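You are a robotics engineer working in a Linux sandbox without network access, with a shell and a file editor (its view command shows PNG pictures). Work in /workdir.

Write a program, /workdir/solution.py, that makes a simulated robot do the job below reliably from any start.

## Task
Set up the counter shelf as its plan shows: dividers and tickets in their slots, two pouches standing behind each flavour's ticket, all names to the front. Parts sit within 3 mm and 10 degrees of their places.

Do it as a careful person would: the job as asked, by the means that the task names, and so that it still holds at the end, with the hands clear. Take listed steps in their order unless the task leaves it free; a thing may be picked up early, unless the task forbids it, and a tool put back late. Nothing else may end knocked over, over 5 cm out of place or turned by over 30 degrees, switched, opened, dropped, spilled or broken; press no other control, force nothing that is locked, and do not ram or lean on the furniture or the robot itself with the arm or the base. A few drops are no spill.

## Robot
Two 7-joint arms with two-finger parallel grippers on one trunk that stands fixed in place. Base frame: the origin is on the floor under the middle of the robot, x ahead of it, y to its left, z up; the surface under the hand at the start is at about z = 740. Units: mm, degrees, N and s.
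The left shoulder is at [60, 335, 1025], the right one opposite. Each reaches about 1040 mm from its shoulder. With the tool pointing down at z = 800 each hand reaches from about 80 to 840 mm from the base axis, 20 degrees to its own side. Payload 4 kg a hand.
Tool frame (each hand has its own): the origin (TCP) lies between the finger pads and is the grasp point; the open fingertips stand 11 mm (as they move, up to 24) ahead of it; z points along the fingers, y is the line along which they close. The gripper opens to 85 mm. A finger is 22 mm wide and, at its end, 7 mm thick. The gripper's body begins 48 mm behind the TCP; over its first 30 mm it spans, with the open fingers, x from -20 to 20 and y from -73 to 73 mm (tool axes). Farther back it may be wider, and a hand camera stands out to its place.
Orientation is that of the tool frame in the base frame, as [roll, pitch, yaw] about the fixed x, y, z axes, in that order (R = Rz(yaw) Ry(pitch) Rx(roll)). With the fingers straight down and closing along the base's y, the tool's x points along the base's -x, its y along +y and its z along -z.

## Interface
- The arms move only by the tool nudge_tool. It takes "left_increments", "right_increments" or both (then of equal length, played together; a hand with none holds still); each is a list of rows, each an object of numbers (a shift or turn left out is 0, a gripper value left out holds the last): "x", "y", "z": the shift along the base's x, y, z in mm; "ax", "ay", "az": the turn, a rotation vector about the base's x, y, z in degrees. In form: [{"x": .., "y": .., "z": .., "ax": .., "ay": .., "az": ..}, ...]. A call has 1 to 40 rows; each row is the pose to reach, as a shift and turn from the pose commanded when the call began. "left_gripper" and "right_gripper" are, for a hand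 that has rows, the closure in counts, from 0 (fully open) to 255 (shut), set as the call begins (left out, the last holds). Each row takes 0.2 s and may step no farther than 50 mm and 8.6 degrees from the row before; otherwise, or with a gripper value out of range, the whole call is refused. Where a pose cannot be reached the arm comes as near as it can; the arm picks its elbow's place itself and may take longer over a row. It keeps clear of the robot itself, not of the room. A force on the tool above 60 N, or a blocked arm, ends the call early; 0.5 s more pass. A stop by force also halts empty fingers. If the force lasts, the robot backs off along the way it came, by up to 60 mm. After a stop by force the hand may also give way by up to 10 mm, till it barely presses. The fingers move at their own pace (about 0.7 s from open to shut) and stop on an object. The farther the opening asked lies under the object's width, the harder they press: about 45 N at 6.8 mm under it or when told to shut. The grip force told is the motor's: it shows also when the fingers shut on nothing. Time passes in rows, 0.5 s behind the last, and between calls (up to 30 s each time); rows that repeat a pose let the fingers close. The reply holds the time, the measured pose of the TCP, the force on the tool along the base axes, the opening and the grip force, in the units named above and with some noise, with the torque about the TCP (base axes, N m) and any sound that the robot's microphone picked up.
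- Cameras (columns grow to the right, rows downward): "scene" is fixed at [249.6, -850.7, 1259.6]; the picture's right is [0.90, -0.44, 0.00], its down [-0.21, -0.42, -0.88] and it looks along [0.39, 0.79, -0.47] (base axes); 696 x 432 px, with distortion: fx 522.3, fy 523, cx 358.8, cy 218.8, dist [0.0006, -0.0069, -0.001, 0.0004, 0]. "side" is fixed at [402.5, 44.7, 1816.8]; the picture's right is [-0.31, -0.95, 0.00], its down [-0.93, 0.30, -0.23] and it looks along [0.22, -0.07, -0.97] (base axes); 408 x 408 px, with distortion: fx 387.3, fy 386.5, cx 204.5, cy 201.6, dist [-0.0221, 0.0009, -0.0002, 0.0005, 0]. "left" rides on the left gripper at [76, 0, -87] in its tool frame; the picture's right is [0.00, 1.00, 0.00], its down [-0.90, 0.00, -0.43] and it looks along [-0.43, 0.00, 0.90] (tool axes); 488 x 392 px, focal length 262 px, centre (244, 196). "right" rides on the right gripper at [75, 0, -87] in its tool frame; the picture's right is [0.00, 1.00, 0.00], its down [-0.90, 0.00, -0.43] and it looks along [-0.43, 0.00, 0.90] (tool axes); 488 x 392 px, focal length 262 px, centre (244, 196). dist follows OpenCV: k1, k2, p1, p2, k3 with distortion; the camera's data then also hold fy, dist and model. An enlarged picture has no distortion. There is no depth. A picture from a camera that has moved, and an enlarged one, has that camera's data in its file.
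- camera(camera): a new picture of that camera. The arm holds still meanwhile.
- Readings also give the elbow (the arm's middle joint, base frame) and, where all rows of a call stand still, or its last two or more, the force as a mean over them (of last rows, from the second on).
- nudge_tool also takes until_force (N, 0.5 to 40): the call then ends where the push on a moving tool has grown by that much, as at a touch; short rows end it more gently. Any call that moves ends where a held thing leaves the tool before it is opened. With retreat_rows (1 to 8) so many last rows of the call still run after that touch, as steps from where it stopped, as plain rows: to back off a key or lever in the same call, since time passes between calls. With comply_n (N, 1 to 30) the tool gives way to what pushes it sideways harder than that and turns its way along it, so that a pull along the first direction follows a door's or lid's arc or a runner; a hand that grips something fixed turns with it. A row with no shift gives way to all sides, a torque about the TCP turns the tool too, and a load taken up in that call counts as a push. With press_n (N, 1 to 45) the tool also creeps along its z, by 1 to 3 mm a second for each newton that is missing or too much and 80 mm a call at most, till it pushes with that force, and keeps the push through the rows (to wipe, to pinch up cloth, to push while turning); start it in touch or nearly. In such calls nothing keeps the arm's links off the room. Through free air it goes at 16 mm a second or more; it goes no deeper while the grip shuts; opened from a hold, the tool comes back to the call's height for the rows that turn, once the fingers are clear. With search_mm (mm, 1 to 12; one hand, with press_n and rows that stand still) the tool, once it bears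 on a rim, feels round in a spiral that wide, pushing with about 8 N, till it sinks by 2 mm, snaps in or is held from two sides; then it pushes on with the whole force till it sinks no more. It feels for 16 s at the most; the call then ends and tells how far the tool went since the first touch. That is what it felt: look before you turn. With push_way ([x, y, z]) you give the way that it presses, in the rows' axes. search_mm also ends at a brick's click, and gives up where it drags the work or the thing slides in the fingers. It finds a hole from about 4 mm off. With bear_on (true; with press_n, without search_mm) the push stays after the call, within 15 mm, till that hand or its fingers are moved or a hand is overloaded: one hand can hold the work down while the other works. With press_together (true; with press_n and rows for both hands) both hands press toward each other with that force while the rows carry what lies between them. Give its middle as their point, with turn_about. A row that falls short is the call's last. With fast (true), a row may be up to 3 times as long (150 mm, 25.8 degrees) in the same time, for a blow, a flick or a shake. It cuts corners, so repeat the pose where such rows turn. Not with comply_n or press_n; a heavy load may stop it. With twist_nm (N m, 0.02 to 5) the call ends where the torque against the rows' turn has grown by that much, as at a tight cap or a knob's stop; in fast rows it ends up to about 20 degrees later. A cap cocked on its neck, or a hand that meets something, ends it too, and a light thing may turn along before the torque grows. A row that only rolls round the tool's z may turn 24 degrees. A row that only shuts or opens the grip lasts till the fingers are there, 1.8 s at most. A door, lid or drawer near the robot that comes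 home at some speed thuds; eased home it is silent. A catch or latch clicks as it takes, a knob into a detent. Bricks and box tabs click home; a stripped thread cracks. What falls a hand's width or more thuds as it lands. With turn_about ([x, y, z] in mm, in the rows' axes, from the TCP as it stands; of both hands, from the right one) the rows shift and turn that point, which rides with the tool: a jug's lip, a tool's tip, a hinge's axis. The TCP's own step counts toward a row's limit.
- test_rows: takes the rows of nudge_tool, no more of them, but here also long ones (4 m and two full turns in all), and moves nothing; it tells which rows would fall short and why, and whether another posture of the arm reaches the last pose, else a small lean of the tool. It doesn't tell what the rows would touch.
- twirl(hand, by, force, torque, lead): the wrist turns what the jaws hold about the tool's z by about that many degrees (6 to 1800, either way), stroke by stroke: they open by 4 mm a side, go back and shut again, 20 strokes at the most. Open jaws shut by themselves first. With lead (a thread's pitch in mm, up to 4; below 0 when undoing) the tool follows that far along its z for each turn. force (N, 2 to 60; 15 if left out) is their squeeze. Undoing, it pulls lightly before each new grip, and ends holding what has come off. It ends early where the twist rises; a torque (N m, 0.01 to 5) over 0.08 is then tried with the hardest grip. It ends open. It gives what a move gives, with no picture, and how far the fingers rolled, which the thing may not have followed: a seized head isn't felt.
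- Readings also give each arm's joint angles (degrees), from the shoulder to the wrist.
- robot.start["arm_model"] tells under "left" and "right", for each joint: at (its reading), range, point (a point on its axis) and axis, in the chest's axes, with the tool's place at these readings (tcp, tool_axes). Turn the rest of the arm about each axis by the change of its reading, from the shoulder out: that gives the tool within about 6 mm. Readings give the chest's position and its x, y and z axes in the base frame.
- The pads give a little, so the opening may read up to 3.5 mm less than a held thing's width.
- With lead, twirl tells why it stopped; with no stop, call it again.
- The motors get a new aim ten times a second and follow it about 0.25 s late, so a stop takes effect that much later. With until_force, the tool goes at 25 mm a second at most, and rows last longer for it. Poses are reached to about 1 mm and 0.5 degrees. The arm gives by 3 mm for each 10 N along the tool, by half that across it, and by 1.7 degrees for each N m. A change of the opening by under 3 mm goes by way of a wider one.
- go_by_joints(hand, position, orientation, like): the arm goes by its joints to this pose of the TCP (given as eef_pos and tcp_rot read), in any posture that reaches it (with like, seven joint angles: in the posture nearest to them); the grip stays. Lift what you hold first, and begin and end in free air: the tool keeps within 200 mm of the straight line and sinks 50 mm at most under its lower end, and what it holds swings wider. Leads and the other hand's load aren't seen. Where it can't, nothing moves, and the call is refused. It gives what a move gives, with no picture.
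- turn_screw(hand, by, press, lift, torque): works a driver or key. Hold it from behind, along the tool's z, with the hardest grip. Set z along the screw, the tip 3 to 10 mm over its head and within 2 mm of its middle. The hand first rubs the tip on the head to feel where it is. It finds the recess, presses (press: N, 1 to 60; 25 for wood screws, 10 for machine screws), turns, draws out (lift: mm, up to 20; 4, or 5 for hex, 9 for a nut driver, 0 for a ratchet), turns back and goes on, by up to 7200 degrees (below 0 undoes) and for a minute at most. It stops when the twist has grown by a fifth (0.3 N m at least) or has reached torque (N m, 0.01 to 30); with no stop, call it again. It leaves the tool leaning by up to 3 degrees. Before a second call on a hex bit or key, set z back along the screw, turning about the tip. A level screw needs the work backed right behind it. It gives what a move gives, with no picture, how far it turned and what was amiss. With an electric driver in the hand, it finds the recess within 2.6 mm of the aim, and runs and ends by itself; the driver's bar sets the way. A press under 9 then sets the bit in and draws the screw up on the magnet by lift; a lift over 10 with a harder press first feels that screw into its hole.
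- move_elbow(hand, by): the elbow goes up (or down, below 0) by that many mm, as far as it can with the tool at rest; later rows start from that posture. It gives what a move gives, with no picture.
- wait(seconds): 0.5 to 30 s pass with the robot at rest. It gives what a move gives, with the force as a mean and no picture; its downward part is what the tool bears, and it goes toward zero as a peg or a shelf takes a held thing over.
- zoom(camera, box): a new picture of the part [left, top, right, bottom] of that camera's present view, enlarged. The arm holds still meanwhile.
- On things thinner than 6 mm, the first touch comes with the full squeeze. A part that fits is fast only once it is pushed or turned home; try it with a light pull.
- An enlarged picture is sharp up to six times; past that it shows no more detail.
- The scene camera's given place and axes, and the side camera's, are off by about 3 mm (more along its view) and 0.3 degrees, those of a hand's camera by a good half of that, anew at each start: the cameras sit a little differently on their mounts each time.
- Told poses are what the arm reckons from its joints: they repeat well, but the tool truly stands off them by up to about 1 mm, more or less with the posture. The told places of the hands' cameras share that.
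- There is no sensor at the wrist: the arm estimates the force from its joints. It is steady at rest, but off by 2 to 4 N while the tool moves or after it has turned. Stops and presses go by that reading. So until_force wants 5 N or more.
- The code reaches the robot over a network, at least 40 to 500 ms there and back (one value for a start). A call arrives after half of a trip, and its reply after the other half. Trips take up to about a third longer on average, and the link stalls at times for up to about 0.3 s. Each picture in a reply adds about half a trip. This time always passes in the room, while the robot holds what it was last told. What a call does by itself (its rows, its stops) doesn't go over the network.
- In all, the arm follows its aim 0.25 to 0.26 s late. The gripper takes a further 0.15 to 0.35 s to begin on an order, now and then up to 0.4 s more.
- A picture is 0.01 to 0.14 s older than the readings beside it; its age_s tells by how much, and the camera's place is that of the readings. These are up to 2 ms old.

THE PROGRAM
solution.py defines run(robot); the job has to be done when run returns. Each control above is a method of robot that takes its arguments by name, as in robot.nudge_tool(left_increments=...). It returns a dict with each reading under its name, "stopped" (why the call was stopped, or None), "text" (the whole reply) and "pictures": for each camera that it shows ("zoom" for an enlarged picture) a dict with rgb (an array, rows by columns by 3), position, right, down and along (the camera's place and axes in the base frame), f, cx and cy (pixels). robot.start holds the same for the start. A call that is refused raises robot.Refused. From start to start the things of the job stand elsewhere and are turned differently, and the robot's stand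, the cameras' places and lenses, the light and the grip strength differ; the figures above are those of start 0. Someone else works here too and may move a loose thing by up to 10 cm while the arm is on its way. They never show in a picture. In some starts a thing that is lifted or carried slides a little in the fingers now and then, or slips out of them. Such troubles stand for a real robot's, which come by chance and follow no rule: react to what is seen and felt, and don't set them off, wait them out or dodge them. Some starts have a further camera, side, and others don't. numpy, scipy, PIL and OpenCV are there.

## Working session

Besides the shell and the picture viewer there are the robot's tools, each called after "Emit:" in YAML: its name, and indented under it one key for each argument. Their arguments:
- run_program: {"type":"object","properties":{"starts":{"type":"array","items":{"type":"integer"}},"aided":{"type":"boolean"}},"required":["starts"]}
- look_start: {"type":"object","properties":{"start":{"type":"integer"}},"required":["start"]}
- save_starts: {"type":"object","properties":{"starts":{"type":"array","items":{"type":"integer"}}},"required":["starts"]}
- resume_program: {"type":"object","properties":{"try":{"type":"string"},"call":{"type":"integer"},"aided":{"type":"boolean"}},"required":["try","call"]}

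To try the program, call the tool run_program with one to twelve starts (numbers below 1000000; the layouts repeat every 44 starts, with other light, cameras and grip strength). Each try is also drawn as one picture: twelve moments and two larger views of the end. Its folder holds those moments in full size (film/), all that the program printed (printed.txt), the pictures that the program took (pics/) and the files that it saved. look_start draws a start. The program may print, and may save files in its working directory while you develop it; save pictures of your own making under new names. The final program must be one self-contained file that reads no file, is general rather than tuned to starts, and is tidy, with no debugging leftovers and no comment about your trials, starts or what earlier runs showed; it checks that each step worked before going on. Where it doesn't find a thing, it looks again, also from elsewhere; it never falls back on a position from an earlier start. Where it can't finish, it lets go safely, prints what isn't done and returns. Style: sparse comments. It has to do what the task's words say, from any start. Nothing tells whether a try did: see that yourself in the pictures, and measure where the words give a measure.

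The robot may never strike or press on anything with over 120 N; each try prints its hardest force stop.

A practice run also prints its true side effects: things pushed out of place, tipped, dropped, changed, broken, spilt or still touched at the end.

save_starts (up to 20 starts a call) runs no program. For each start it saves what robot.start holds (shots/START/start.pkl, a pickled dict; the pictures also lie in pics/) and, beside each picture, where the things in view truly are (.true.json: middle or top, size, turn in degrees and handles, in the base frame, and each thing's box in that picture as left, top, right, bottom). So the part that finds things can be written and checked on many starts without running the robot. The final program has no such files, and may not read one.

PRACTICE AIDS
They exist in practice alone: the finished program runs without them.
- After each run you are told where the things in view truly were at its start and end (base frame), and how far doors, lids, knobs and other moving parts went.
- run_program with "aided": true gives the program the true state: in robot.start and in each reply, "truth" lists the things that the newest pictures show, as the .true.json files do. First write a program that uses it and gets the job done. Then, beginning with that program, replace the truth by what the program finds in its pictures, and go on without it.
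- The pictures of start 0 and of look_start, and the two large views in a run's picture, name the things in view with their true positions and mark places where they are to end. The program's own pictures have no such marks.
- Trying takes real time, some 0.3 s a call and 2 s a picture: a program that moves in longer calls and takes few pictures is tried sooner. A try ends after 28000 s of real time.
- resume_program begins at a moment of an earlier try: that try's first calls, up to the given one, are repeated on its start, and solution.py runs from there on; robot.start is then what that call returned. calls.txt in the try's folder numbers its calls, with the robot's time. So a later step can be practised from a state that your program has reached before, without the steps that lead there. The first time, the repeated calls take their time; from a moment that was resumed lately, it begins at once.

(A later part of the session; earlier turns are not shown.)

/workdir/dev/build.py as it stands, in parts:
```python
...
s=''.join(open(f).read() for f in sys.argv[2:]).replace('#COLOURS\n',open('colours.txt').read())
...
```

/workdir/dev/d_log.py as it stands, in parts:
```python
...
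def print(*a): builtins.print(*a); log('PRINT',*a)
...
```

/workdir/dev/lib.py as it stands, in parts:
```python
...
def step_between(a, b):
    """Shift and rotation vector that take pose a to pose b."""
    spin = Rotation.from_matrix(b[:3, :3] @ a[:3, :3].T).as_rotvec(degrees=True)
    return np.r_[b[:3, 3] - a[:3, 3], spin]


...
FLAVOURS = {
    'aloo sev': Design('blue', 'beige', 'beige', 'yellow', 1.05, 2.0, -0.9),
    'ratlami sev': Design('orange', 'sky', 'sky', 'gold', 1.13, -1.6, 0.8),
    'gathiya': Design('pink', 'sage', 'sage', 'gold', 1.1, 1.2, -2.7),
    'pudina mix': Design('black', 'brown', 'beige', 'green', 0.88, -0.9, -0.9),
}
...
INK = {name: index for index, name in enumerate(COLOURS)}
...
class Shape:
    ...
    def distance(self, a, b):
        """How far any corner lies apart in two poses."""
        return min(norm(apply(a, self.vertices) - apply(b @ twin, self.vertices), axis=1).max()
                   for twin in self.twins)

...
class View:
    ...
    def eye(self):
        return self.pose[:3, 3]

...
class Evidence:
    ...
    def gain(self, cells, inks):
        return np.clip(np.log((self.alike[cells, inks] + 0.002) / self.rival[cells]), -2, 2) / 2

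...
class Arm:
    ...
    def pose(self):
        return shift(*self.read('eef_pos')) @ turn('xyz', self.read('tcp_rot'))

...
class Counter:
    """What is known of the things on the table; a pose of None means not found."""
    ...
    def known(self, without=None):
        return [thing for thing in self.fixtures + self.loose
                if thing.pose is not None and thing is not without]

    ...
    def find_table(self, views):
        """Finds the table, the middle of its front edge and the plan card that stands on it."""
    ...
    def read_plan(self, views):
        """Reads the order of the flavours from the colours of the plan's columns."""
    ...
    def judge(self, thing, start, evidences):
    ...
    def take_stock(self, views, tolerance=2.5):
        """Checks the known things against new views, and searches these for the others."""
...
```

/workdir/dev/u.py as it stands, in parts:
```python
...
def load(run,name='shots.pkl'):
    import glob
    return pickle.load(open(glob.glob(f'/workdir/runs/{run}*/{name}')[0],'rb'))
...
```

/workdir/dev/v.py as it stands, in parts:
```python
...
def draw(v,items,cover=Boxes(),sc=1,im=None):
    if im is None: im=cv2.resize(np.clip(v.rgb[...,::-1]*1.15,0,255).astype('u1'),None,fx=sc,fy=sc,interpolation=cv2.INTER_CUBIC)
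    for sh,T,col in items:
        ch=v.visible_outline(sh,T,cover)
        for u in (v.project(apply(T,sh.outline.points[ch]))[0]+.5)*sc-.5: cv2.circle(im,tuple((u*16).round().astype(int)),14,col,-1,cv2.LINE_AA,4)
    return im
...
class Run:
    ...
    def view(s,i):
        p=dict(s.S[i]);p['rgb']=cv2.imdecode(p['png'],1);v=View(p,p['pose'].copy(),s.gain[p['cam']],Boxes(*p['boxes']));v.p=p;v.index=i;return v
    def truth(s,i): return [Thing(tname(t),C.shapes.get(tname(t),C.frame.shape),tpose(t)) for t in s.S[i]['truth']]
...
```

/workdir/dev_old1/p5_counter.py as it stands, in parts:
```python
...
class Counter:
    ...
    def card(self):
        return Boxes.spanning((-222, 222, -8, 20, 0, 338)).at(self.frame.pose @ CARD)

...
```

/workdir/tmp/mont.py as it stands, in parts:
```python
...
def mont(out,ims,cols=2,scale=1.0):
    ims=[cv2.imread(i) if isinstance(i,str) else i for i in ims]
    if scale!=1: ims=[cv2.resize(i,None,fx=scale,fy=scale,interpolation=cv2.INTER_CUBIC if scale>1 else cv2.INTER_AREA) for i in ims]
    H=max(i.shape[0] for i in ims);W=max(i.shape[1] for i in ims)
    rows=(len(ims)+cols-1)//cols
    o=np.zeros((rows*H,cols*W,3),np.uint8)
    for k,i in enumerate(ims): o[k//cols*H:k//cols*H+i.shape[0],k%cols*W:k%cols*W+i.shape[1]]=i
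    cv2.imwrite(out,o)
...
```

```bash
cd /workdir/dev && cat u.py t8.py t9.py t12.py colours.txt; ls ../runs; ls ../runs/009_start6; cat ../runs/009_start6/printed.txt | head -60; python3 -c "
import json,glob
f=glob.glob('/workdir/shots/6/pics/*scene.true.json')[0]
d=json.load(open(f))
for t in (d if isinstance(d,list) else d['things']): print(t)
"
```

```text
import sys,pickle,cv2,numpy as np
sys.path.insert(0,'/workdir/tmp')
from mont import mont
def load(run,name='shots.pkl'):
    import glob
    return pickle.load(open(glob.glob(f'/workdir/runs/{run}*/{name}')[0],'rb'))
def bgr(p): return np.ascontiguousarray(p['rgb'][...,::-1])
def proj(p,P):
    q=(np.asarray(P,float)-p['position'])@np.c_[p['right'],p['down'],p['along']]
    return q[...,:2]/q[...,2:]*p['f']+[p['cx'],p['cy']]
def ortho(p,o,a,b,ra,rb,s,grid=10,gain=1.0):
    A,B=np.meshgrid(np.arange(ra[0],ra[1],1/s),np.arange(rb[0],rb[1],1/s))
    uv=(proj(p,np.array(o)+A[...,None]*np.array(a)+B[...,None]*np.array(b))-.5).astype('f')
    im=cv2.remap(bgr(p),uv[...,0],uv[...,1],cv2.INTER_CUBIC); im=np.clip(im*gain,0,255).astype(np.uint8)
    if grid:
        for x in range(int(np.ceil(ra[0]/grid))*grid,int(ra[1]),grid):
            cv2.putText(im,str(x),(int((x-ra[0])*s)-8,12),0,.38,(0,255,255))
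            for y in range(int(np.ceil(rb[0]/grid))*grid,int(rb[1]),grid):
                cv2.drawMarker(im,(int((x-ra[0])*s),int((y-rb[0])*s)),(0,0,255),0,5)
        for y in range(int(np.ceil(rb[0]/grid))*grid,int(rb[1]),grid): cv2.putText(im,str(y),(0,int((y-rb[0])*s)+4),0,.38,(0,255,255))
    return im
from v import *
def err(t,pose,th):
    c=[x for x in th if x.name==t.name]
    return min(t.shape.distance(pose,x.pose) for x in c) if c else -1
ims=[]
for n in sys.argv[1:]:
    R=Run(n);c=Counter();th=R.truth(2)+R.truth(3)+R.truth(4)+R.truth(7)+[Thing('rack',None,R.S[20]['known'][1][1])]
    V=[R.view(i) for i in range(2,10)]
    t0=time.time();print(c.find_table(V[:2]),step_between(R.frame,c.card.pose),time.time()-t0);c.read_plan(V);print(c.order)
    E=[Evidence(v,c.table) for v in V]
    for e in E: e.add(c.card.boxes().grown(4))
    for t in c.fixtures+c.loose[:6:-1]+c.loose[:7]:
        t0=time.time();S=c.sightings(t,E[:2] if t is c.frame else E[2:]);b=max(S,key=lambda s:s.merit*min(1,s.area/.3));t.pose=b.pose
        for e in E:
            e.add(t.boxes(),t.shape.colour if t.shape.hollow else None)
        print('%-18s %.1fs err %4.1f'%(t.name,time.time()-t0,err(t,b.pose,th)),' | '.join('%3.0f %.2f %.2f %.1f'%(err(t,s.pose,th),*s[1:]) for s in sorted(S,key=lambda s:-s.merit)[:6]))
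    ims+=[draw(v,[(t.shape,t.pose,(0,255,0)) for t in c.known()]) for v in (V[2],V[5],V[6])]
mont('/workdir/tmp/a.png',ims,3)
from v import *
R=Run(sys.argv[1])
ims=[draw(R.view(int(i)),[]) for i in sys.argv[2:]]
cv2.imwrite('/workdir/tmp/a.png',mont(ims,4) if False else np.vstack([np.hstack([cv2.resize(x,(488,392)) for x in ims[k:k+4]]) for k in range(0,len(ims),4)]))
print([x.shape for x in ims])
from v import *
ims=[]
n=sys.argv[1]
R=Run(n);c=Counter();th=R.truth(2)
V=[R.view(i) for i in range(2,10)]
c.find_table(V[:2])
E=[Evidence(v,c.table) for v in V]
for t in th:
    print('%-18s'%t.name,t.middle().round(),' '.join('%5.2f/%.2f'%(s[0,0]/(s[1,0]+1),s[1,0]/t.shape.skin.areas.sum()) for s in [e.score(t.shape.skin,t.pose[None]) for e in E]))
pal=np.array([[np.exp(l+(2*r+y)/3),np.exp(l+(y-r)/3),np.exp(l-(r+2*y)/3)] for l,r,y,*_ in COLOURS.values()])-12
for e in E[2:6]:
    ims+=[draw(e.view,[]),cv2.resize((pal[e.alike.argmax(1)]*(e.free>150)[:,None]).reshape(-1,e.columns,3)[...,::-1].clip(0,255).astype('u1'),None,fx=2,fy=2,interpolation=0)]
mont('/workdir/tmp/a.png',ims,4)
    'wood': (4.82, 0.23, 0.33, 0.22, 0.04, 0.02),
    'slate': (4.30, -0.08, -0.07, 0.35, 0.05, 0.02),
    'steel': (4.80, 0.02, 0.03, 0.28, 0.04, 0.015),
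    'walnut': (4.25, 0.28, 0.26, 0.25, 0.06, 0.02),
    'white': (4.85, 0.08, 0.09, 0.40, 0.04, 0.018),
    'black': (3.80, 0.03, 0.03, 0.32, 0.09, 0.025),
    'blue': (4.35, -0.20, -0.38, 0.35, 0.19, 0.08),
    'orange': (4.58, 0.55, 0.34, 0.30, 0.14, 0.05),
    'pink': (4.75, 0.43, -0.08, 0.28, 0.10, 0.06),
    'beige': (4.78, 0.10, 0.13, 0.32, 0.05, 0.02),
    'sky': (4.98, -0.10, 0.01, 0.30, 0.04, 0.03),
    'sage': (4.98, 0.00, 0.18, 0.28, 0.035, 0.025),
    'brown': (4.00, 0.15, 0.16, 0.26, 0.07, 0.03),
    'yellow': (4.65, 0.13, 0.76, 0.28, 0.19, 0.05),
    'gold': (4.67, 0.27, 0.78, 0.22, 0.19, 0.07),
    'green': (4.13, -0.19, 0.71, 0.22, 0.20, 0.06),
    'pad': (4.50, 0.02, 0.02, 0.30, 0.08, 0.08),
003_start0
004_start4
005_start4
006_start4
007_start2
008_start1
008_start3
008_start7
009_start11
009_start12
009_start17
009_start22
009_start25
009_start26
009_start29
009_start3
009_start30
009_start6
009_start7
009_start8
010_start3
calls.txt
film
film.png
log.txt
pics
printed.txt
shots.pkl
solution.py
True
real 122 cpu 4 pics 24
{'name': 'counter shelf frame', 'centre': [648.0, 80.0, 777.0], 'size': [366.0, 128.0, 75.0], 'yaw': -90.0, 'tilt': 0, 'foot_top_z': [740.0, 815.0], 'box': [366, 180, 515, 310]}
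{'name': 'row divider', 'centre': [490.0, 102.0, 766.0], 'size': [3.0, 102.0, 36.0], 'yaw': -90.0, 'tilt': 0, 'foot_top_z': [748.0, 784.0], 'box': [296, 230, 360, 255]}
{'name': 'row divider', 'centre': [490.0, 66.0, 766.0], 'size': [3.0, 102.0, 36.0], 'yaw': -90.0, 'tilt': 0, 'foot_top_z': [748.0, 784.0], 'box': [298, 238, 364, 264]}
{'name': 'row divider', 'centre': [490.0, 30.0, 766.0], 'size': [3.0, 102.0, 36.0], 'yaw': -90.0, 'tilt': 0, 'foot_top_z': [748.0, 784.0], 'box': [300, 246, 369, 274]}
{'name': 'aloo sev ticket', 'centre': [466.0, -49.0, 766.0], 'size': [60.0, 3.0, 36.0], 'yaw': -90.0, 'tilt': 0, 'foot_top_z': [748.0, 784.0], 'box': [321, 263, 330, 305]}
{'name': 'small aloo sev pouch', 'centre': [529.0, 461.0, 755.0], 'size': [68.0, 29.0, 105.0], 'yaw': -86.0, 'tilt': 98, 'foot_top_z': [732.0, 777.0], 'box': [298, 177, 350, 194]}
{'name': 'small aloo sev pouch', 'centre': [650.0, -300.0, 796.0], 'size': [68.0, 29.0, 105.0], 'yaw': -85.0, 'tilt': 0, 'foot_top_z': [744.0, 849.0], 'box': [513, 289, 566, 409]}
{'name': 'ratlami sev ticket', 'centre': [466.0, 181.0, 766.0], 'size': [60.0, 3.0, 36.0], 'yaw': -90.0, 'tilt': 0, 'foot_top_z': [748.0, 784.0], 'box': [306, 211, 311, 233]}
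{'name': 'small ratlami sev pouch', 'centre': [538.0, -194.0, 755.0], 'size': [68.0, 29.0, 105.0], 'yaw': 82.0, 'tilt': 98, 'foot_top_z': [733.0, 776.0], 'box': [356, 318, 453, 364]}
{'name': 'small ratlami sev pouch', 'centre': [648.0, 354.0, 797.0], 'size': [68.0, 29.0, 105.0], 'yaw': -100.0, 'tilt': 0, 'foot_top_z': [744.0, 849.0], 'box': [381, 150, 395, 196]}
{'name': 'gathiya ticket', 'centre': [514.0, -49.0, 766.0], 'size': [60.0, 3.0, 36.0], 'yaw': -90.0, 'tilt': 0, 'foot_top_z': [748.0, 784.0], 'box': [355, 260, 365, 303]}
{'name': 'small gathiya pouch', 'centre': [529.0, 351.0, 754.0], 'size': [68.0, 29.0, 104.0], 'yaw': 87.0, 'tilt': 100, 'foot_top_z': [731.0, 778.0], 'box': [304, 190, 358, 209]}
{'name': 'small gathiya pouch', 'centre': [656.0, -199.0, 796.0], 'size': [68.0, 29.0, 104.0], 'yaw': 79.0, 'tilt': 0, 'foot_top_z': [744.0, 848.0], 'box': [486, 250, 516, 354]}
{'name': 'pudina mix ticket', 'centre': [514.0, 181.0, 766.0], 'size': [60.0, 3.0, 36.0], 'yaw': -90.0, 'tilt': 0, 'foot_top_z': [748.0, 784.0], 'box': [332, 210, 340, 231]}
{'name': 'small pudina mix pouch', 'centre': [533.0, -290.0, 755.0], 'size': [68.0, 29.0, 104.0], 'yaw': -90.0, 'tilt': 97, 'foot_top_z': [732.0, 777.0], 'box': [366, 368, 480, 413]}
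{'name': 'small pudina mix pouch', 'centre': [648.0, 456.0, 796.0], 'size': [68.0, 29.0, 104.0], 'yaw': 96.0, 'tilt': 0, 'foot_top_z': [744.0, 848.0], 'box': [370, 141, 385, 193]}
```

View /workdir/start0/pics/000_scene.png

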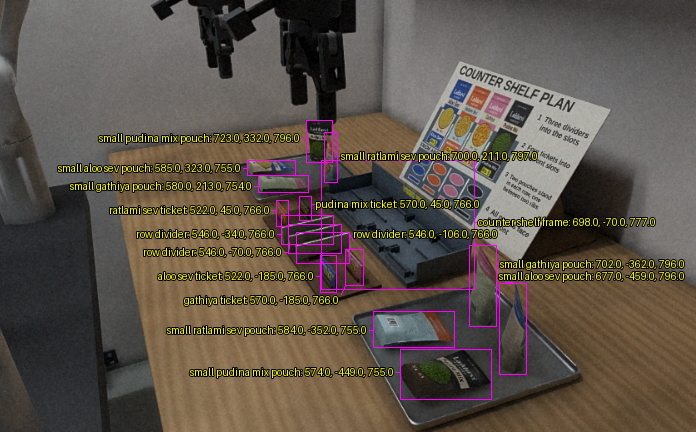

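```bash
cd /workdir/dev && cat > t20.py <<'EOF'
from v import *
class FakeArm:
    def __init__(s,R): s.R=R; s.error=np.eye(4); s.camera=s
    def look(s,i): return s.R.view(i)
def truths(R):
    th={}
    for i in range(len(R.S)):
        for t in R.truth(i): th[t.name,tuple((t.pose[:2,3]/20).round())]=t
    return list(th.values())
def err(t,th):
    c=[x for x in th if x.name==t.name]
    return None if t.pose is None else (min(t.shape.distance(t.pose,x.pose) for x in c) if c else -1)
def show(c,th): return ' '.join('  --' if e is None else '%4.1f'%e for e in [err(t,th) for t in c.fixtures+c.loose])
if __name__=='__main__':
  ims=[]
  for n in sys.argv[1:]:
    R=Run('009_start'+n+'/../009_start'+n+'/.');c=Counter();th=truths(R)
    W=[R.view(2),R.view(3)];c.find_table(W);c.read_plan(W)
    t0=time.time();loose,fx=c.loose,c.fixtures;c.loose=[];c.fixtures=[c.frame];c.take_stock(W);c.loose=loose;c.fixtures=fx
    print(n,c.order==list(FLAVOURS),show(c,th),'%.0fs'%(time.time()-t0))
    t0=time.time();V=[c.look(FakeArm(R),i) for i in (4,5,8,9,12,13)];print([v.anchored for v in V],'%.0fs'%(time.time()-t0))
    t0=time.time();c.take_stock(V,0);print(n,show(c,th),'%.0fs'%(time.time()-t0))
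    print([step_between(th[0].pose,t.pose)[[0,1,5]].round().tolist() for t in c.fixtures if t.pose is not None])
    ims+=[draw(v,[(t.shape,t.pose,(0,255,0)) for t in c.known()]) for v in (V[0],V[3],V[4])]
  mont('/workdir/tmp/a%s.png'%sys.argv[1],ims,3)
EOF
sed -i "s#glob.glob(f'/workdir/runs/{run}\*/{name}')#(glob.glob(f'/workdir/runs/{run}/{name}')+glob.glob(f'/workdir/runs/{run}*/{name}'))#" u.py
export OMP_NUM_THREADS=1; (python3 t20.py 6 7 8 11 12 > /tmp/o1 2>&1 &) ; sleep 3; python3 t20.py 17 22 25 26 29 30 > /tmp/o2 2>&1; sleep 5; cat /tmp/o1 /tmp/o2
```

```text
6 True  4.9   --   --   --   --   --   --   --   --   --   --   --   --   --   --   --   --   --   -- 4s
[True, True, True, True, True, True] 1s
6  4.8 -1.0 -1.0 -1.0  3.3  3.6  3.4  2.8  3.2 61.6  2.9  2.1  3.6  3.5  6.6  2.4  2.0  5.3   -- 30s
[[-4.0, 0.0, 0.0], [-160.0, -14.0, -0.0], [-67.0, -326.0, -3.0], [-71.0, 323.0, -1.0]]
7 True 11.2   --   --   --   --   --   --   --   --   --   --   --   --   --   --   --   --   --   -- 6s
[True, True, True, True, True, True] 1s
7 11.2 -1.0 -1.0 -1.0  9.3  9.1  9.7  7.9  7.7 62.3  8.2  8.6  8.3 11.1   -- 181.9 13.7 10.3   -- 30s
[[-11.0, -2.0, 0.0], [-163.0, -15.0, -3.0], [-84.0, -327.0, 5.0], [-79.0, 320.0, -1.0]]
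8 True  2.7   --   --   --   --   --   --   --   --   --   --   --   --   --   --   --   --   --   -- 4s
[True, True, True, True, True, True] 1s
8  2.6 -1.0 -1.0 -1.0  0.9  0.6  0.6 353.3  0.7 60.5  1.3  1.5  3.9  4.0  1.8   --  2.8  3.8   -- 28s
[[-1.0, 0.0, -0.0], [-152.0, 0.0, -0.0], [-89.0, -336.0, -1.0], [-68.0, 325.0, -0.0]]
11 True  6.5   --   --   --   --   --   --   --   --   --   --   --   --   --   --   --   --   --   -- 5s
[True, True, True, True, True, True] 2s
11  5.3 -1.0 -1.0 -1.0  3.6  3.5  3.9  3.0 64.5  2.2  3.7  3.7  4.7  5.4  8.6  3.0  4.3  3.7   -- 30s
[[-5.0, 2.0, 0.0], [-154.0, -17.0, 0.0], [-66.0, -311.0, -1.0], [-65.0, 332.0, 1.0]]
12 True  5.7   --   --   --   --   --   --   --   --   --   --   --   --   --   --   --   --   --   -- 5s
[True, True, True, True, True, True] 1s
12  5.5 -1.0 -1.0 -1.0  4.7  4.8  4.7  5.0 63.1  5.5  4.6  7.8  7.6  6.6 11.7   --  3.0  4.6   -- 28s
[[-5.0, 1.0, -0.0], [-150.0, 12.0, -1.0], [-64.0, 335.0, -1.0], [-72.0, -320.0, -2.0]]
17 True  3.2   --   --   --   --   --   --   --   --   --   --   --   --   --   --   --   --   --   -- 5s
[True, True, True, True, True, True] 2s
17  3.2 -1.0 -1.0 -1.0  1.6  1.6  1.4  1.8  1.2 62.0  1.2  4.3  2.7  4.1   --  3.1  2.5  2.4   -- 32s
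[[-2.0, -1.0, -0.0], [-152.0, -1.0, -0.0], [-70.0, 324.0, 0.0], [-60.0, -319.0, 1.0]]
22 True  3.5   --   --   --   --   --   --   --   --   --   --   --   --   --   --   --   --   --   -- 6s
[True, True, True, True, True, True] 1s
22  3.7 -1.0 -1.0 -1.0  2.6  2.7  2.4  1.8  1.8  1.9  1.6  2.0  5.9  4.1  2.0  4.2  1.6  1.2   -- 29s
[[-3.0, -1.0, -0.0], [-149.0, 4.0, 0.0], [-60.0, -331.0, -5.0], [-66.0, 328.0, -0.0]]
25 True  6.1   --   --   --   --   --   --   --   --   --   --   --   --   --   --   --   --   --   -- 5s
[True, True, True, True, True, True] 1s
25  5.9 -1.0 -1.0 -1.0  4.2  3.8  5.1  4.2  3.5  5.1  3.7  3.9  4.5  4.2 13.2  4.0  4.7  5.5  4.0 29s
[[-3.0, 4.0, 0.0], [-162.0, -8.0, -2.0], [-65.0, -325.0, 8.0], [-70.0, 327.0, 0.0]]
26 True  1.9   --   --   --   --   --   --   --   --   --   --   --   --   --   --   --   --   --   -- 5s
[True, True, True, True, True, True] 1s
26  1.6 -1.0 -1.0 -1.0  0.9  0.8  0.2  0.9  2.1  0.4  2.5  1.8  3.4  2.1  1.2  1.8  2.9  4.1   -- 30s
[[1.0, 0.0, 0.0], [-163.0, -9.0, -2.0], [-88.0, -324.0, -0.0], [-67.0, 324.0, -0.0]]
29 True  1.5   --   --   --   --   --   --   --   --   --   --   --   --   --   --   --   --   --   -- 4s
[True, True, True, True, True, True] 1s
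29  1.4 -1.0 -1.0 -1.0  1.0  1.0  1.5  0.1  1.0  0.5  0.9  2.1  2.5  1.3   -- 193.1  3.5  4.3   -- 27s
[[-0.0, -1.0, 0.0], [-151.0, -1.0, 0.0], [-90.0, -340.0, -1.0], [-67.0, 324.0, -0.0]]
30 True  2.6   --   --   --   --   --   --   --   --   --   --   --   --   --   --   --   --   --   -- 6s
[True, True, True, True, True, True] 1s
30  2.6 -1.0 -1.0 -1.0  2.1  1.6  2.0  1.8  1.7  2.0  1.0  1.2  2.8  1.6   -- 192.1  2.1  4.1   -- 30s
[[-1.0, 0.0, 0.0], [-162.0, -10.0, -1.0], [-83.0, -319.0, 5.0], [-69.0, 333.0, 0.0]]
```

View /workdir/tmp/a6.png

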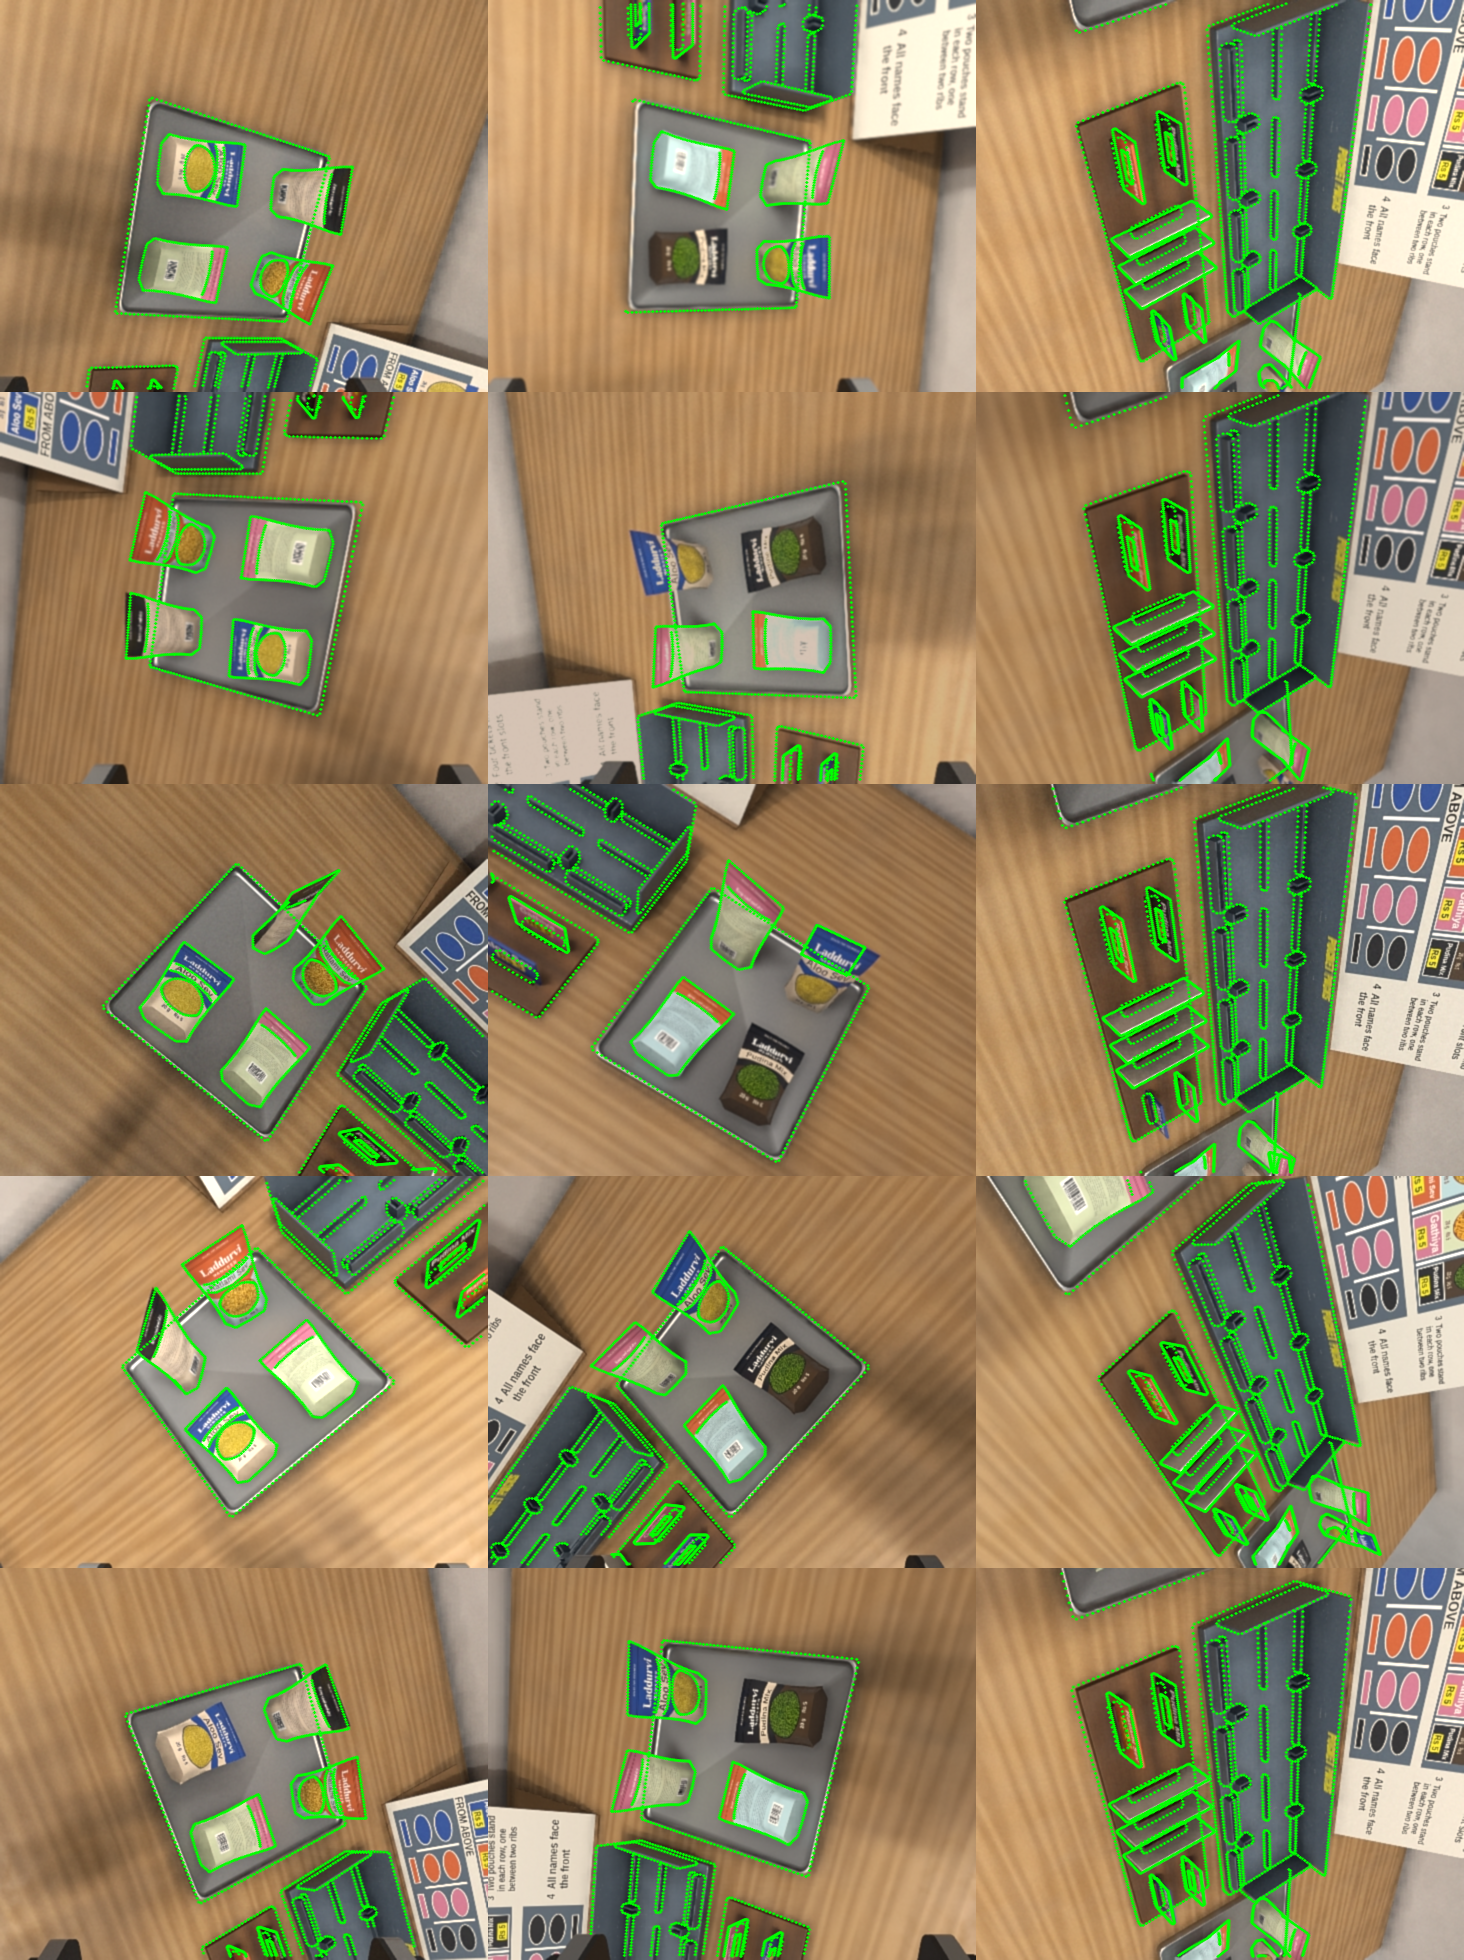

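```bash
cd /workdir/dev && cat > t21.py <<'EOF'
from t20 import *
import lib
def sg(self,thing,E,_o=Counter.sightings):
    t0=time.time();S=_o(self,thing,E)
    if not thing.shape.hollow:
        D=self.frame.pose@inv(th[0].pose)
        c=[D@x.pose for x in th if x.name==thing.name]
        e=lambda s:min(thing.shape.distance(s.pose,x) for x in c)
        f=lambda s:'%3.0f e%.2f c%.2f a%.1f o%.1f'%(e(s),*s[1:])
        print('%-18s %.1fs'%(thing.name,time.time()-t0),' | '.join(map(f,sorted(S,key=lambda s:-s.merit)[:3])),' TRUE ',' | '.join(f(self.judge(thing,x,E)) for x in c[:2]))
    return S
Counter.sightings=sg
for n in sys.argv[1:]:
    R=Run('009_start'+n);c=Counter();th=truths(R)
    W=[R.view(2),R.view(3)];c.find_table(W);c.read_plan(W)
    loose,fx=c.loose,c.fixtures;c.loose=[];c.fixtures=[c.frame];c.take_stock(W);c.loose=loose;c.fixtures=fx
    V=[c.look(FakeArm(R),i) for i in (4,5,8,9,12,13)]
    c.take_stock(V,0);print(n,show(c,th))
EOF
export OMP_NUM_THREADS=1; (python3 t21.py 7 8  > /tmp/o1 2>&1 &) ; sleep 3; python3 t21.py 12 > /tmp/o2 2>&1; sleep 38; cat /tmp/o1 /tmp/o2
```

```text
ratlami sev pouch  1.5s   4 e0.68 c0.51 a0.7 o0.1 |  10 e0.72 c0.33 a0.7 o0.2 |   4 e0.60 c0.36 a0.8 o0.1  TRUE    4 e0.60 c0.36 a0.8 o0.1 |   3 e0.68 c0.52 a0.7 o0.1
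ratlami sev pouch  1.4s   9 e0.72 c0.33 a0.7 o0.2 |   4 e0.60 c0.36 a0.8 o0.1 |   4 e0.60 c0.36 a0.8 o0.1  TRUE    4 e0.60 c0.36 a0.8 o0.1 |   7 e0.88 c-0.47 a0.0 o0.4
gathiya pouch      1.5s   3 e0.69 c0.80 a0.8 o0.1 |   3 e0.69 c0.80 a0.8 o0.1 |   3 e0.69 c0.80 a0.8 o0.1  TRUE    5 e0.72 c0.71 a0.8 o0.1 |   3 e0.69 c0.80 a0.8 o0.1
gathiya pouch      1.4s   5 e0.72 c0.71 a0.8 o0.1 |   5 e0.72 c0.71 a0.8 o0.1 |   5 e0.72 c0.71 a0.8 o0.1  TRUE    5 e0.72 c0.71 a0.8 o0.1 |   2 e0.77 c-0.15 a0.3 o0.4
aloo sev pouch     1.4s   5 e0.69 c0.73 a0.6 o0.1 | 194 e0.58 c0.45 a0.8 o0.2 | 194 e0.57 c0.45 a0.8 o0.2  TRUE    5 e0.69 c0.73 a0.6 o0.1 |   4 e0.64 c0.64 a0.5 o0.1
aloo sev pouch     1.4s 192 e0.49 c0.44 a0.7 o0.1 | 192 e0.49 c0.45 a0.7 o0.1 | 192 e0.49 c0.45 a0.7 o0.1  TRUE    4 e0.62 c-0.09 a0.1 o0.4 |   4 e0.64 c0.64 a0.5 o0.1
pudina mix pouch   1.3s 399 e0.35 c0.17 a0.9 o0.2 | 454 e0.31 c0.25 a1.0 o0.5 | 429 e0.23 c0.21 a0.8 o0.4  TRUE    5 e0.63 c0.40 a0.6 o0.1 |   4 e0.49 c0.00 a0.0 o0.4
pudina mix pouch   1.2s 430 e0.43 c0.28 a0.8 o0.5 | 442 e0.41 c0.29 a0.9 o0.5 | 438 e0.30 c0.19 a0.8 o0.5  TRUE    5 e0.63 c0.40 a0.6 o0.1 |   4 e0.49 c0.00 a0.0 o0.4
divider            1.5s   3 e0.85 c0.71 a0.7 o0.0 |   3 e0.85 c0.71 a0.7 o0.0 |   6 e0.76 c0.56 a0.7 o0.0  TRUE    6 e0.76 c0.54 a0.8 o0.0 |   6 e0.76 c0.56 a0.7 o0.0
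divider            1.5s   4 e0.79 c0.58 a0.8 o0.0 |   6 e0.76 c0.56 a0.7 o0.0 |   6 e0.76 c0.56 a0.7 o0.0  TRUE    6 e0.76 c0.54 a0.8 o0.0 |   6 e0.76 c0.56 a0.7 o0.0
divider            1.7s   3 e0.78 c0.51 a0.7 o0.0 |   3 e0.78 c0.51 a0.7 o0.0 |   3 e0.78 c0.51 a0.7 o0.0  TRUE    6 e0.74 c-0.14 a0.4 o0.0 |   6 e0.78 c0.46 a0.7 o0.0
aloo sev ticket    1.5s   4 e0.74 c0.37 a0.5 o0.0 |  61 e0.80 c0.19 a0.5 o0.0 | 398 e0.61 c0.63 a0.3 o0.2  TRUE    3 e0.74 c0.36 a0.5 o0.0
ratlami sev ticket 1.7s   5 e0.77 c0.54 a0.5 o0.0 |   5 e0.77 c0.54 a0.5 o0.0 |   5 e0.77 c0.53 a0.5 o0.0  TRUE    5 e0.77 c0.53 a0.5 o0.0
gathiya ticket     1.8s  61 e0.71 c0.40 a0.7 o0.0 |  61 e0.71 c0.40 a0.7 o0.0 |   5 e0.63 c0.51 a0.7 o0.0  TRUE    5 e0.63 c0.52 a0.7 o0.0
pudina mix ticket  1.2s   4 e0.75 c-0.04 a0.6 o0.0 |  61 e0.74 c-0.21 a0.6 o0.0 | 434 e0.20 c0.47 a0.1 o0.1  TRUE    4 e0.76 c-0.03 a0.6 o0.0
7 11.2 -1.0 -1.0 -1.0  9.3  9.1  9.7  7.9  7.7 62.3  8.2  8.6  8.3 11.1   -- 181.9 13.7 10.3   --
ratlami sev pouch  1.3s   3 e0.77 c0.85 a0.7 o0.1 |   3 e0.77 c0.85 a0.7 o0.1 |   3 e0.77 c0.85 a0.7 o0.1  TRUE    3 e0.77 c0.85 a0.7 o0.1 |   2 e0.72 c0.51 a0.7 o0.1
ratlami sev pouch  1.2s   2 e0.72 c0.51 a0.7 o0.1 |   2 e0.72 c0.51 a0.7 o0.1 |   2 e0.72 c0.51 a0.7 o0.1  TRUE    5 e0.80 c-0.21 a0.1 o0.4 |   2 e0.72 c0.51 a0.7 o0.1
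gathiya pouch      1.1s   4 e0.79 c0.87 a0.8 o0.1 |   4 e0.79 c0.87 a0.8 o0.1 |   2 e0.70 c0.85 a0.8 o0.1  TRUE    4 e0.79 c0.87 a0.8 o0.1 |   2 e0.70 c0.85 a0.8 o0.1
gathiya pouch      1.1s   2 e0.70 c0.85 a0.8 o0.1 |   2 e0.70 c0.85 a0.8 o0.1 |   2 e0.70 c0.85 a0.8 o0.1  TRUE    4 e0.88 c-0.08 a0.1 o0.4 |   2 e0.70 c0.85 a0.8 o0.1
aloo sev pouch     1.1s   2 e0.82 c0.74 a0.6 o0.1 | 458 e0.48 c0.38 a1.0 o0.5 | 444 e0.24 c0.25 a1.0 o0.2  TRUE    2 e0.82 c0.74 a0.6 o0.1 |   2 e0.81 c0.66 a0.5 o0.1
aloo sev pouch     1.1s 450 e0.36 c0.37 a0.8 o0.5 | 437 e0.33 c0.41 a0.7 o0.5 | 444 e0.34 c0.30 a0.8 o0.5  TRUE    2 e0.91 c-0.06 a0.1 o0.4 |   2 e0.81 c0.66 a0.5 o0.1
pudina mix pouch   1.1s   1 e0.68 c0.74 a0.7 o0.1 | 459 e0.28 c0.13 a1.1 o0.5 | 455 e0.24 c0.16 a1.1 o0.5  TRUE    4 e0.76 c0.51 a0.6 o0.1 |   0 e0.67 c0.71 a0.7 o0.1
pudina mix pouch   1.1s 461 e0.38 c0.23 a1.1 o0.2 | 457 e0.39 c0.31 a1.0 o0.5 | 457 e0.39 c0.31 a1.0 o0.5  TRUE    4 e0.76 c0.51 a0.6 o0.1 |   2 e0.63 c-0.34 a0.0 o0.4
divider            1.3s   2 e0.84 c0.75 a0.8 o0.0 |   2 e0.84 c0.75 a0.8 o0.0 |   2 e0.88 c0.64 a0.8 o0.0  TRUE    2 e0.88 c0.64 a0.8 o0.0 |   2 e0.83 c0.61 a0.8 o0.0
divider            1.3s   2 e0.88 c0.64 a0.8 o0.0 |   2 e0.88 c0.64 a0.8 o0.0 |   2 e0.83 c0.61 a0.8 o0.0  TRUE    2 e0.88 c0.64 a0.8 o0.0 |   2 e0.83 c0.61 a0.8 o0.0
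divider            1.4s   2 e0.83 c0.61 a0.8 o0.0 |   2 e0.83 c0.61 a0.8 o0.0 |   2 e0.83 c0.61 a0.8 o0.0  TRUE    1 e0.92 c-0.47 a0.2 o0.0 |   2 e0.83 c0.61 a0.8 o0.0
aloo sev ticket    1.1s 356 e0.76 c0.79 a0.4 o0.2 | 355 e0.77 c0.77 a0.4 o0.2 | 359 e0.75 c0.79 a0.4 o0.2  TRUE    3 e0.63 c0.28 a0.6 o0.0
ratlami sev ticket 1.4s   2 e0.78 c0.54 a0.5 o0.0 |   2 e0.78 c0.53 a0.5 o0.0 |  61 e0.79 c0.44 a0.5 o0.0  TRUE    1 e0.79 c0.52 a0.5 o0.0
gathiya ticket     1.4s  61 e0.78 c0.37 a0.7 o0.0 |  61 e0.78 c0.38 a0.7 o0.0 |  61 e0.78 c0.37 a0.7 o0.0  TRUE    1 e0.69 c0.47 a0.7 o0.0
pudina mix ticket  1.1s   2 e0.78 c-0.02 a0.7 o0.0 | 369 e0.98 c0.52 a0.0 o0.5 |  60 e0.81 c-0.19 a0.7 o0.0  TRUE    2 e0.78 c-0.02 a0.7 o0.0
8  2.6 -1.0 -1.0 -1.0  0.9  0.6  0.6 353.3  0.7 60.5  1.3  1.5  3.9  4.0  1.8   --  2.8  3.8   --
ratlami sev pouch  1.4s   3 e0.77 c0.84 a0.7 o0.1 |   3 e0.77 c0.84 a0.7 o0.1 |   3 e0.77 c0.84 a0.7 o0.1  TRUE    3 e0.77 c0.84 a0.7 o0.1 |   4 e0.67 c0.49 a0.7 o0.1
ratlami sev pouch  1.6s   4 e0.66 c0.49 a0.7 o0.1 |   4 e0.66 c0.49 a0.7 o0.1 |   4 e0.65 c0.49 a0.7 o0.1  TRUE    4 e0.95 c-0.28 a0.0 o0.4 |   4 e0.67 c0.49 a0.7 o0.1
gathiya pouch      1.4s   1 e0.69 c0.86 a0.8 o0.1 |   6 e0.67 c0.83 a0.8 o0.1 |   6 e0.67 c0.83 a0.8 o0.1  TRUE    6 e0.67 c0.83 a0.8 o0.1 |   1 e0.69 c0.86 a0.8 o0.1
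gathiya pouch      1.4s   6 e0.67 c0.83 a0.8 o0.1 |   6 e0.67 c0.83 a0.8 o0.1 |   6 e0.67 c0.83 a0.8 o0.1  TRUE    6 e0.67 c0.83 a0.8 o0.1 |   4 e0.62 c-0.22 a0.4 o0.4
aloo sev pouch     1.4s   2 e0.82 c0.65 a0.6 o0.1 |   2 e0.82 c0.65 a0.6 o0.1 |   2 e0.82 c0.65 a0.6 o0.1  TRUE    5 e0.69 c0.71 a0.6 o0.1 |   2 e0.82 c0.66 a0.6 o0.1
aloo sev pouch     1.3s 431 e0.47 c0.42 a0.8 o0.2 | 432 e0.46 c0.42 a0.8 o0.2 | 424 e0.43 c0.36 a0.8 o0.2  TRUE    5 e0.69 c0.71 a0.6 o0.1 |   3 e0.92 c-0.06 a0.0 o0.4
pudina mix pouch   1.5s   8 e0.75 c0.76 a0.6 o0.2 |   5 e0.75 c0.75 a0.7 o0.2 |   4 e0.73 c0.77 a0.6 o0.2  TRUE    2 e0.79 c0.55 a0.6 o0.1 |   2 e0.56 c0.74 a0.7 o0.1
pudina mix pouch   1.3s 488 e0.33 c0.53 a0.6 o0.5 | 486 e0.34 c0.49 a0.6 o0.5 | 451 e0.34 c0.48 a0.6 o0.5  TRUE    2 e0.79 c0.55 a0.6 o0.1 |   6 e0.60 c-0.70 a0.0 o0.4
divider            1.5s   1 e0.85 c0.81 a0.8 o0.0 |   1 e0.85 c0.81 a0.8 o0.0 |   1 e0.84 c0.60 a0.7 o0.0  TRUE    1 e0.84 c0.60 a0.7 o0.0 |   1 e0.82 c0.63 a0.7 o0.0
divider            1.6s   1 e0.84 c0.60 a0.7 o0.0 |   1 e0.84 c0.60 a0.7 o0.0 |   1 e0.82 c0.63 a0.7 o0.0  TRUE    1 e0.84 c0.60 a0.7 o0.0 |   1 e0.82 c0.63 a0.7 o0.0
divider            1.7s   1 e0.82 c0.63 a0.7 o0.0 |   1 e0.82 c0.63 a0.7 o0.0 |   1 e0.82 c0.63 a0.7 o0.0  TRUE    1 e0.85 c-0.38 a0.5 o0.0 |   1 e0.82 c0.63 a0.7 o0.0
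aloo sev ticket    1.3s   1 e0.82 c0.41 a0.5 o0.0 | 574 e0.75 c0.82 a0.4 o0.2 | 517 e0.75 c0.82 a0.4 o0.2  TRUE    1 e0.82 c0.41 a0.5 o0.0
ratlami sev ticket 1.7s  62 e0.87 c0.42 a0.5 o0.0 |  62 e0.87 c0.42 a0.5 o0.0 |  62 e0.87 c0.42 a0.5 o0.0  TRUE    2 e0.79 c0.48 a0.5 o0.0
gathiya ticket     1.7s   1 e0.78 c0.56 a0.7 o0.0 |  61 e0.85 c0.42 a0.7 o0.0 |   1 e0.78 c0.56 a0.7 o0.0  TRUE    1 e0.77 c0.57 a0.7 o0.0
pudina mix ticket  1.2s   2 e0.79 c-0.15 a0.7 o0.0 |  61 e0.81 c-0.32 a0.7 o0.0 | 282 e0.77 c0.14 a0.0 o0.5  TRUE    2 e0.81 c-0.15 a0.7 o0.0
12  5.5 -1.0 -1.0 -1.0  4.7  4.8  4.7  5.0 63.1  5.5  4.6  7.8  7.6  6.6 11.7   --  3.0  4.6   --
```

```bash
cd /workdir/dev && cat > t22.py <<'EOF'
from t20 import *
ims=[]
def sg(self,thing,E,_o=Counter.sightings):
    S=_o(self,thing,E)
    if thing is self.loose[-1]:
        for e in (E[0],E[3],E[4],E[5]):
            ims.append(draw(e.view,[(thing.shape,s.pose,(0,255,0)) for s in S[:4]]+[(self.card.shape,self.card.pose,(0,0,255))]))
        for e in (E[0],E[3],E[4],E[5]):
            g=np.stack([e.gain(slice(None),INK[k]) for k in ('black','beige','brown')],-1)*(e.free>150)[:,None]
            ims.append(cv2.resize((g.clip(0,1)*255).reshape(-1,e.columns,3).astype('u1'),None,fx=2,fy=2))
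    return S
Counter.sightings=sg
for n in sys.argv[1:]:
    R=Run('009_start'+n);c=Counter();th=truths(R)
    W=[R.view(2),R.view(3)];c.find_table(W);c.read_plan(W)
    loose,fx=c.loose,c.fixtures;c.loose=[];c.fixtures=[c.frame];c.take_stock(W);c.loose=loose[7:];c.fixtures=fx
    V=[c.look(FakeArm(R),i) for i in (4,5,8,9,12,13)]
    c.take_stock(V,0);print(n,show(c,th))
mont('/workdir/tmp/a.png',ims,4)
EOF
python3 t22.py 8 12
```

```text
Traceback (most recent call last):
  File "/workdir/dev/t22.py", line 16, in <module>
    loose,fx=c.loose,c.fixtures;c.loose=[];c.fixtures=[c.frame];c.take_stock(W);c.loose=loose[7:];c.fixtures=fx
                                                                ~~~~~~~~~~~~^^^
  File "/workdir/dev/lib.py", line 1097, in take_stock
    found = [sighting for sighting in self.sightings(thing, evidences) if sighting.credible]
                                      ~~~~~~~~~~~~~~^^^^^^^^^^^^^^^^^^
  File "/workdir/dev/t22.py", line 5, in sg
    if thing is self.loose[-1]:
                ~~~~~~~~~~^^^^
IndexError: list index out of range
```

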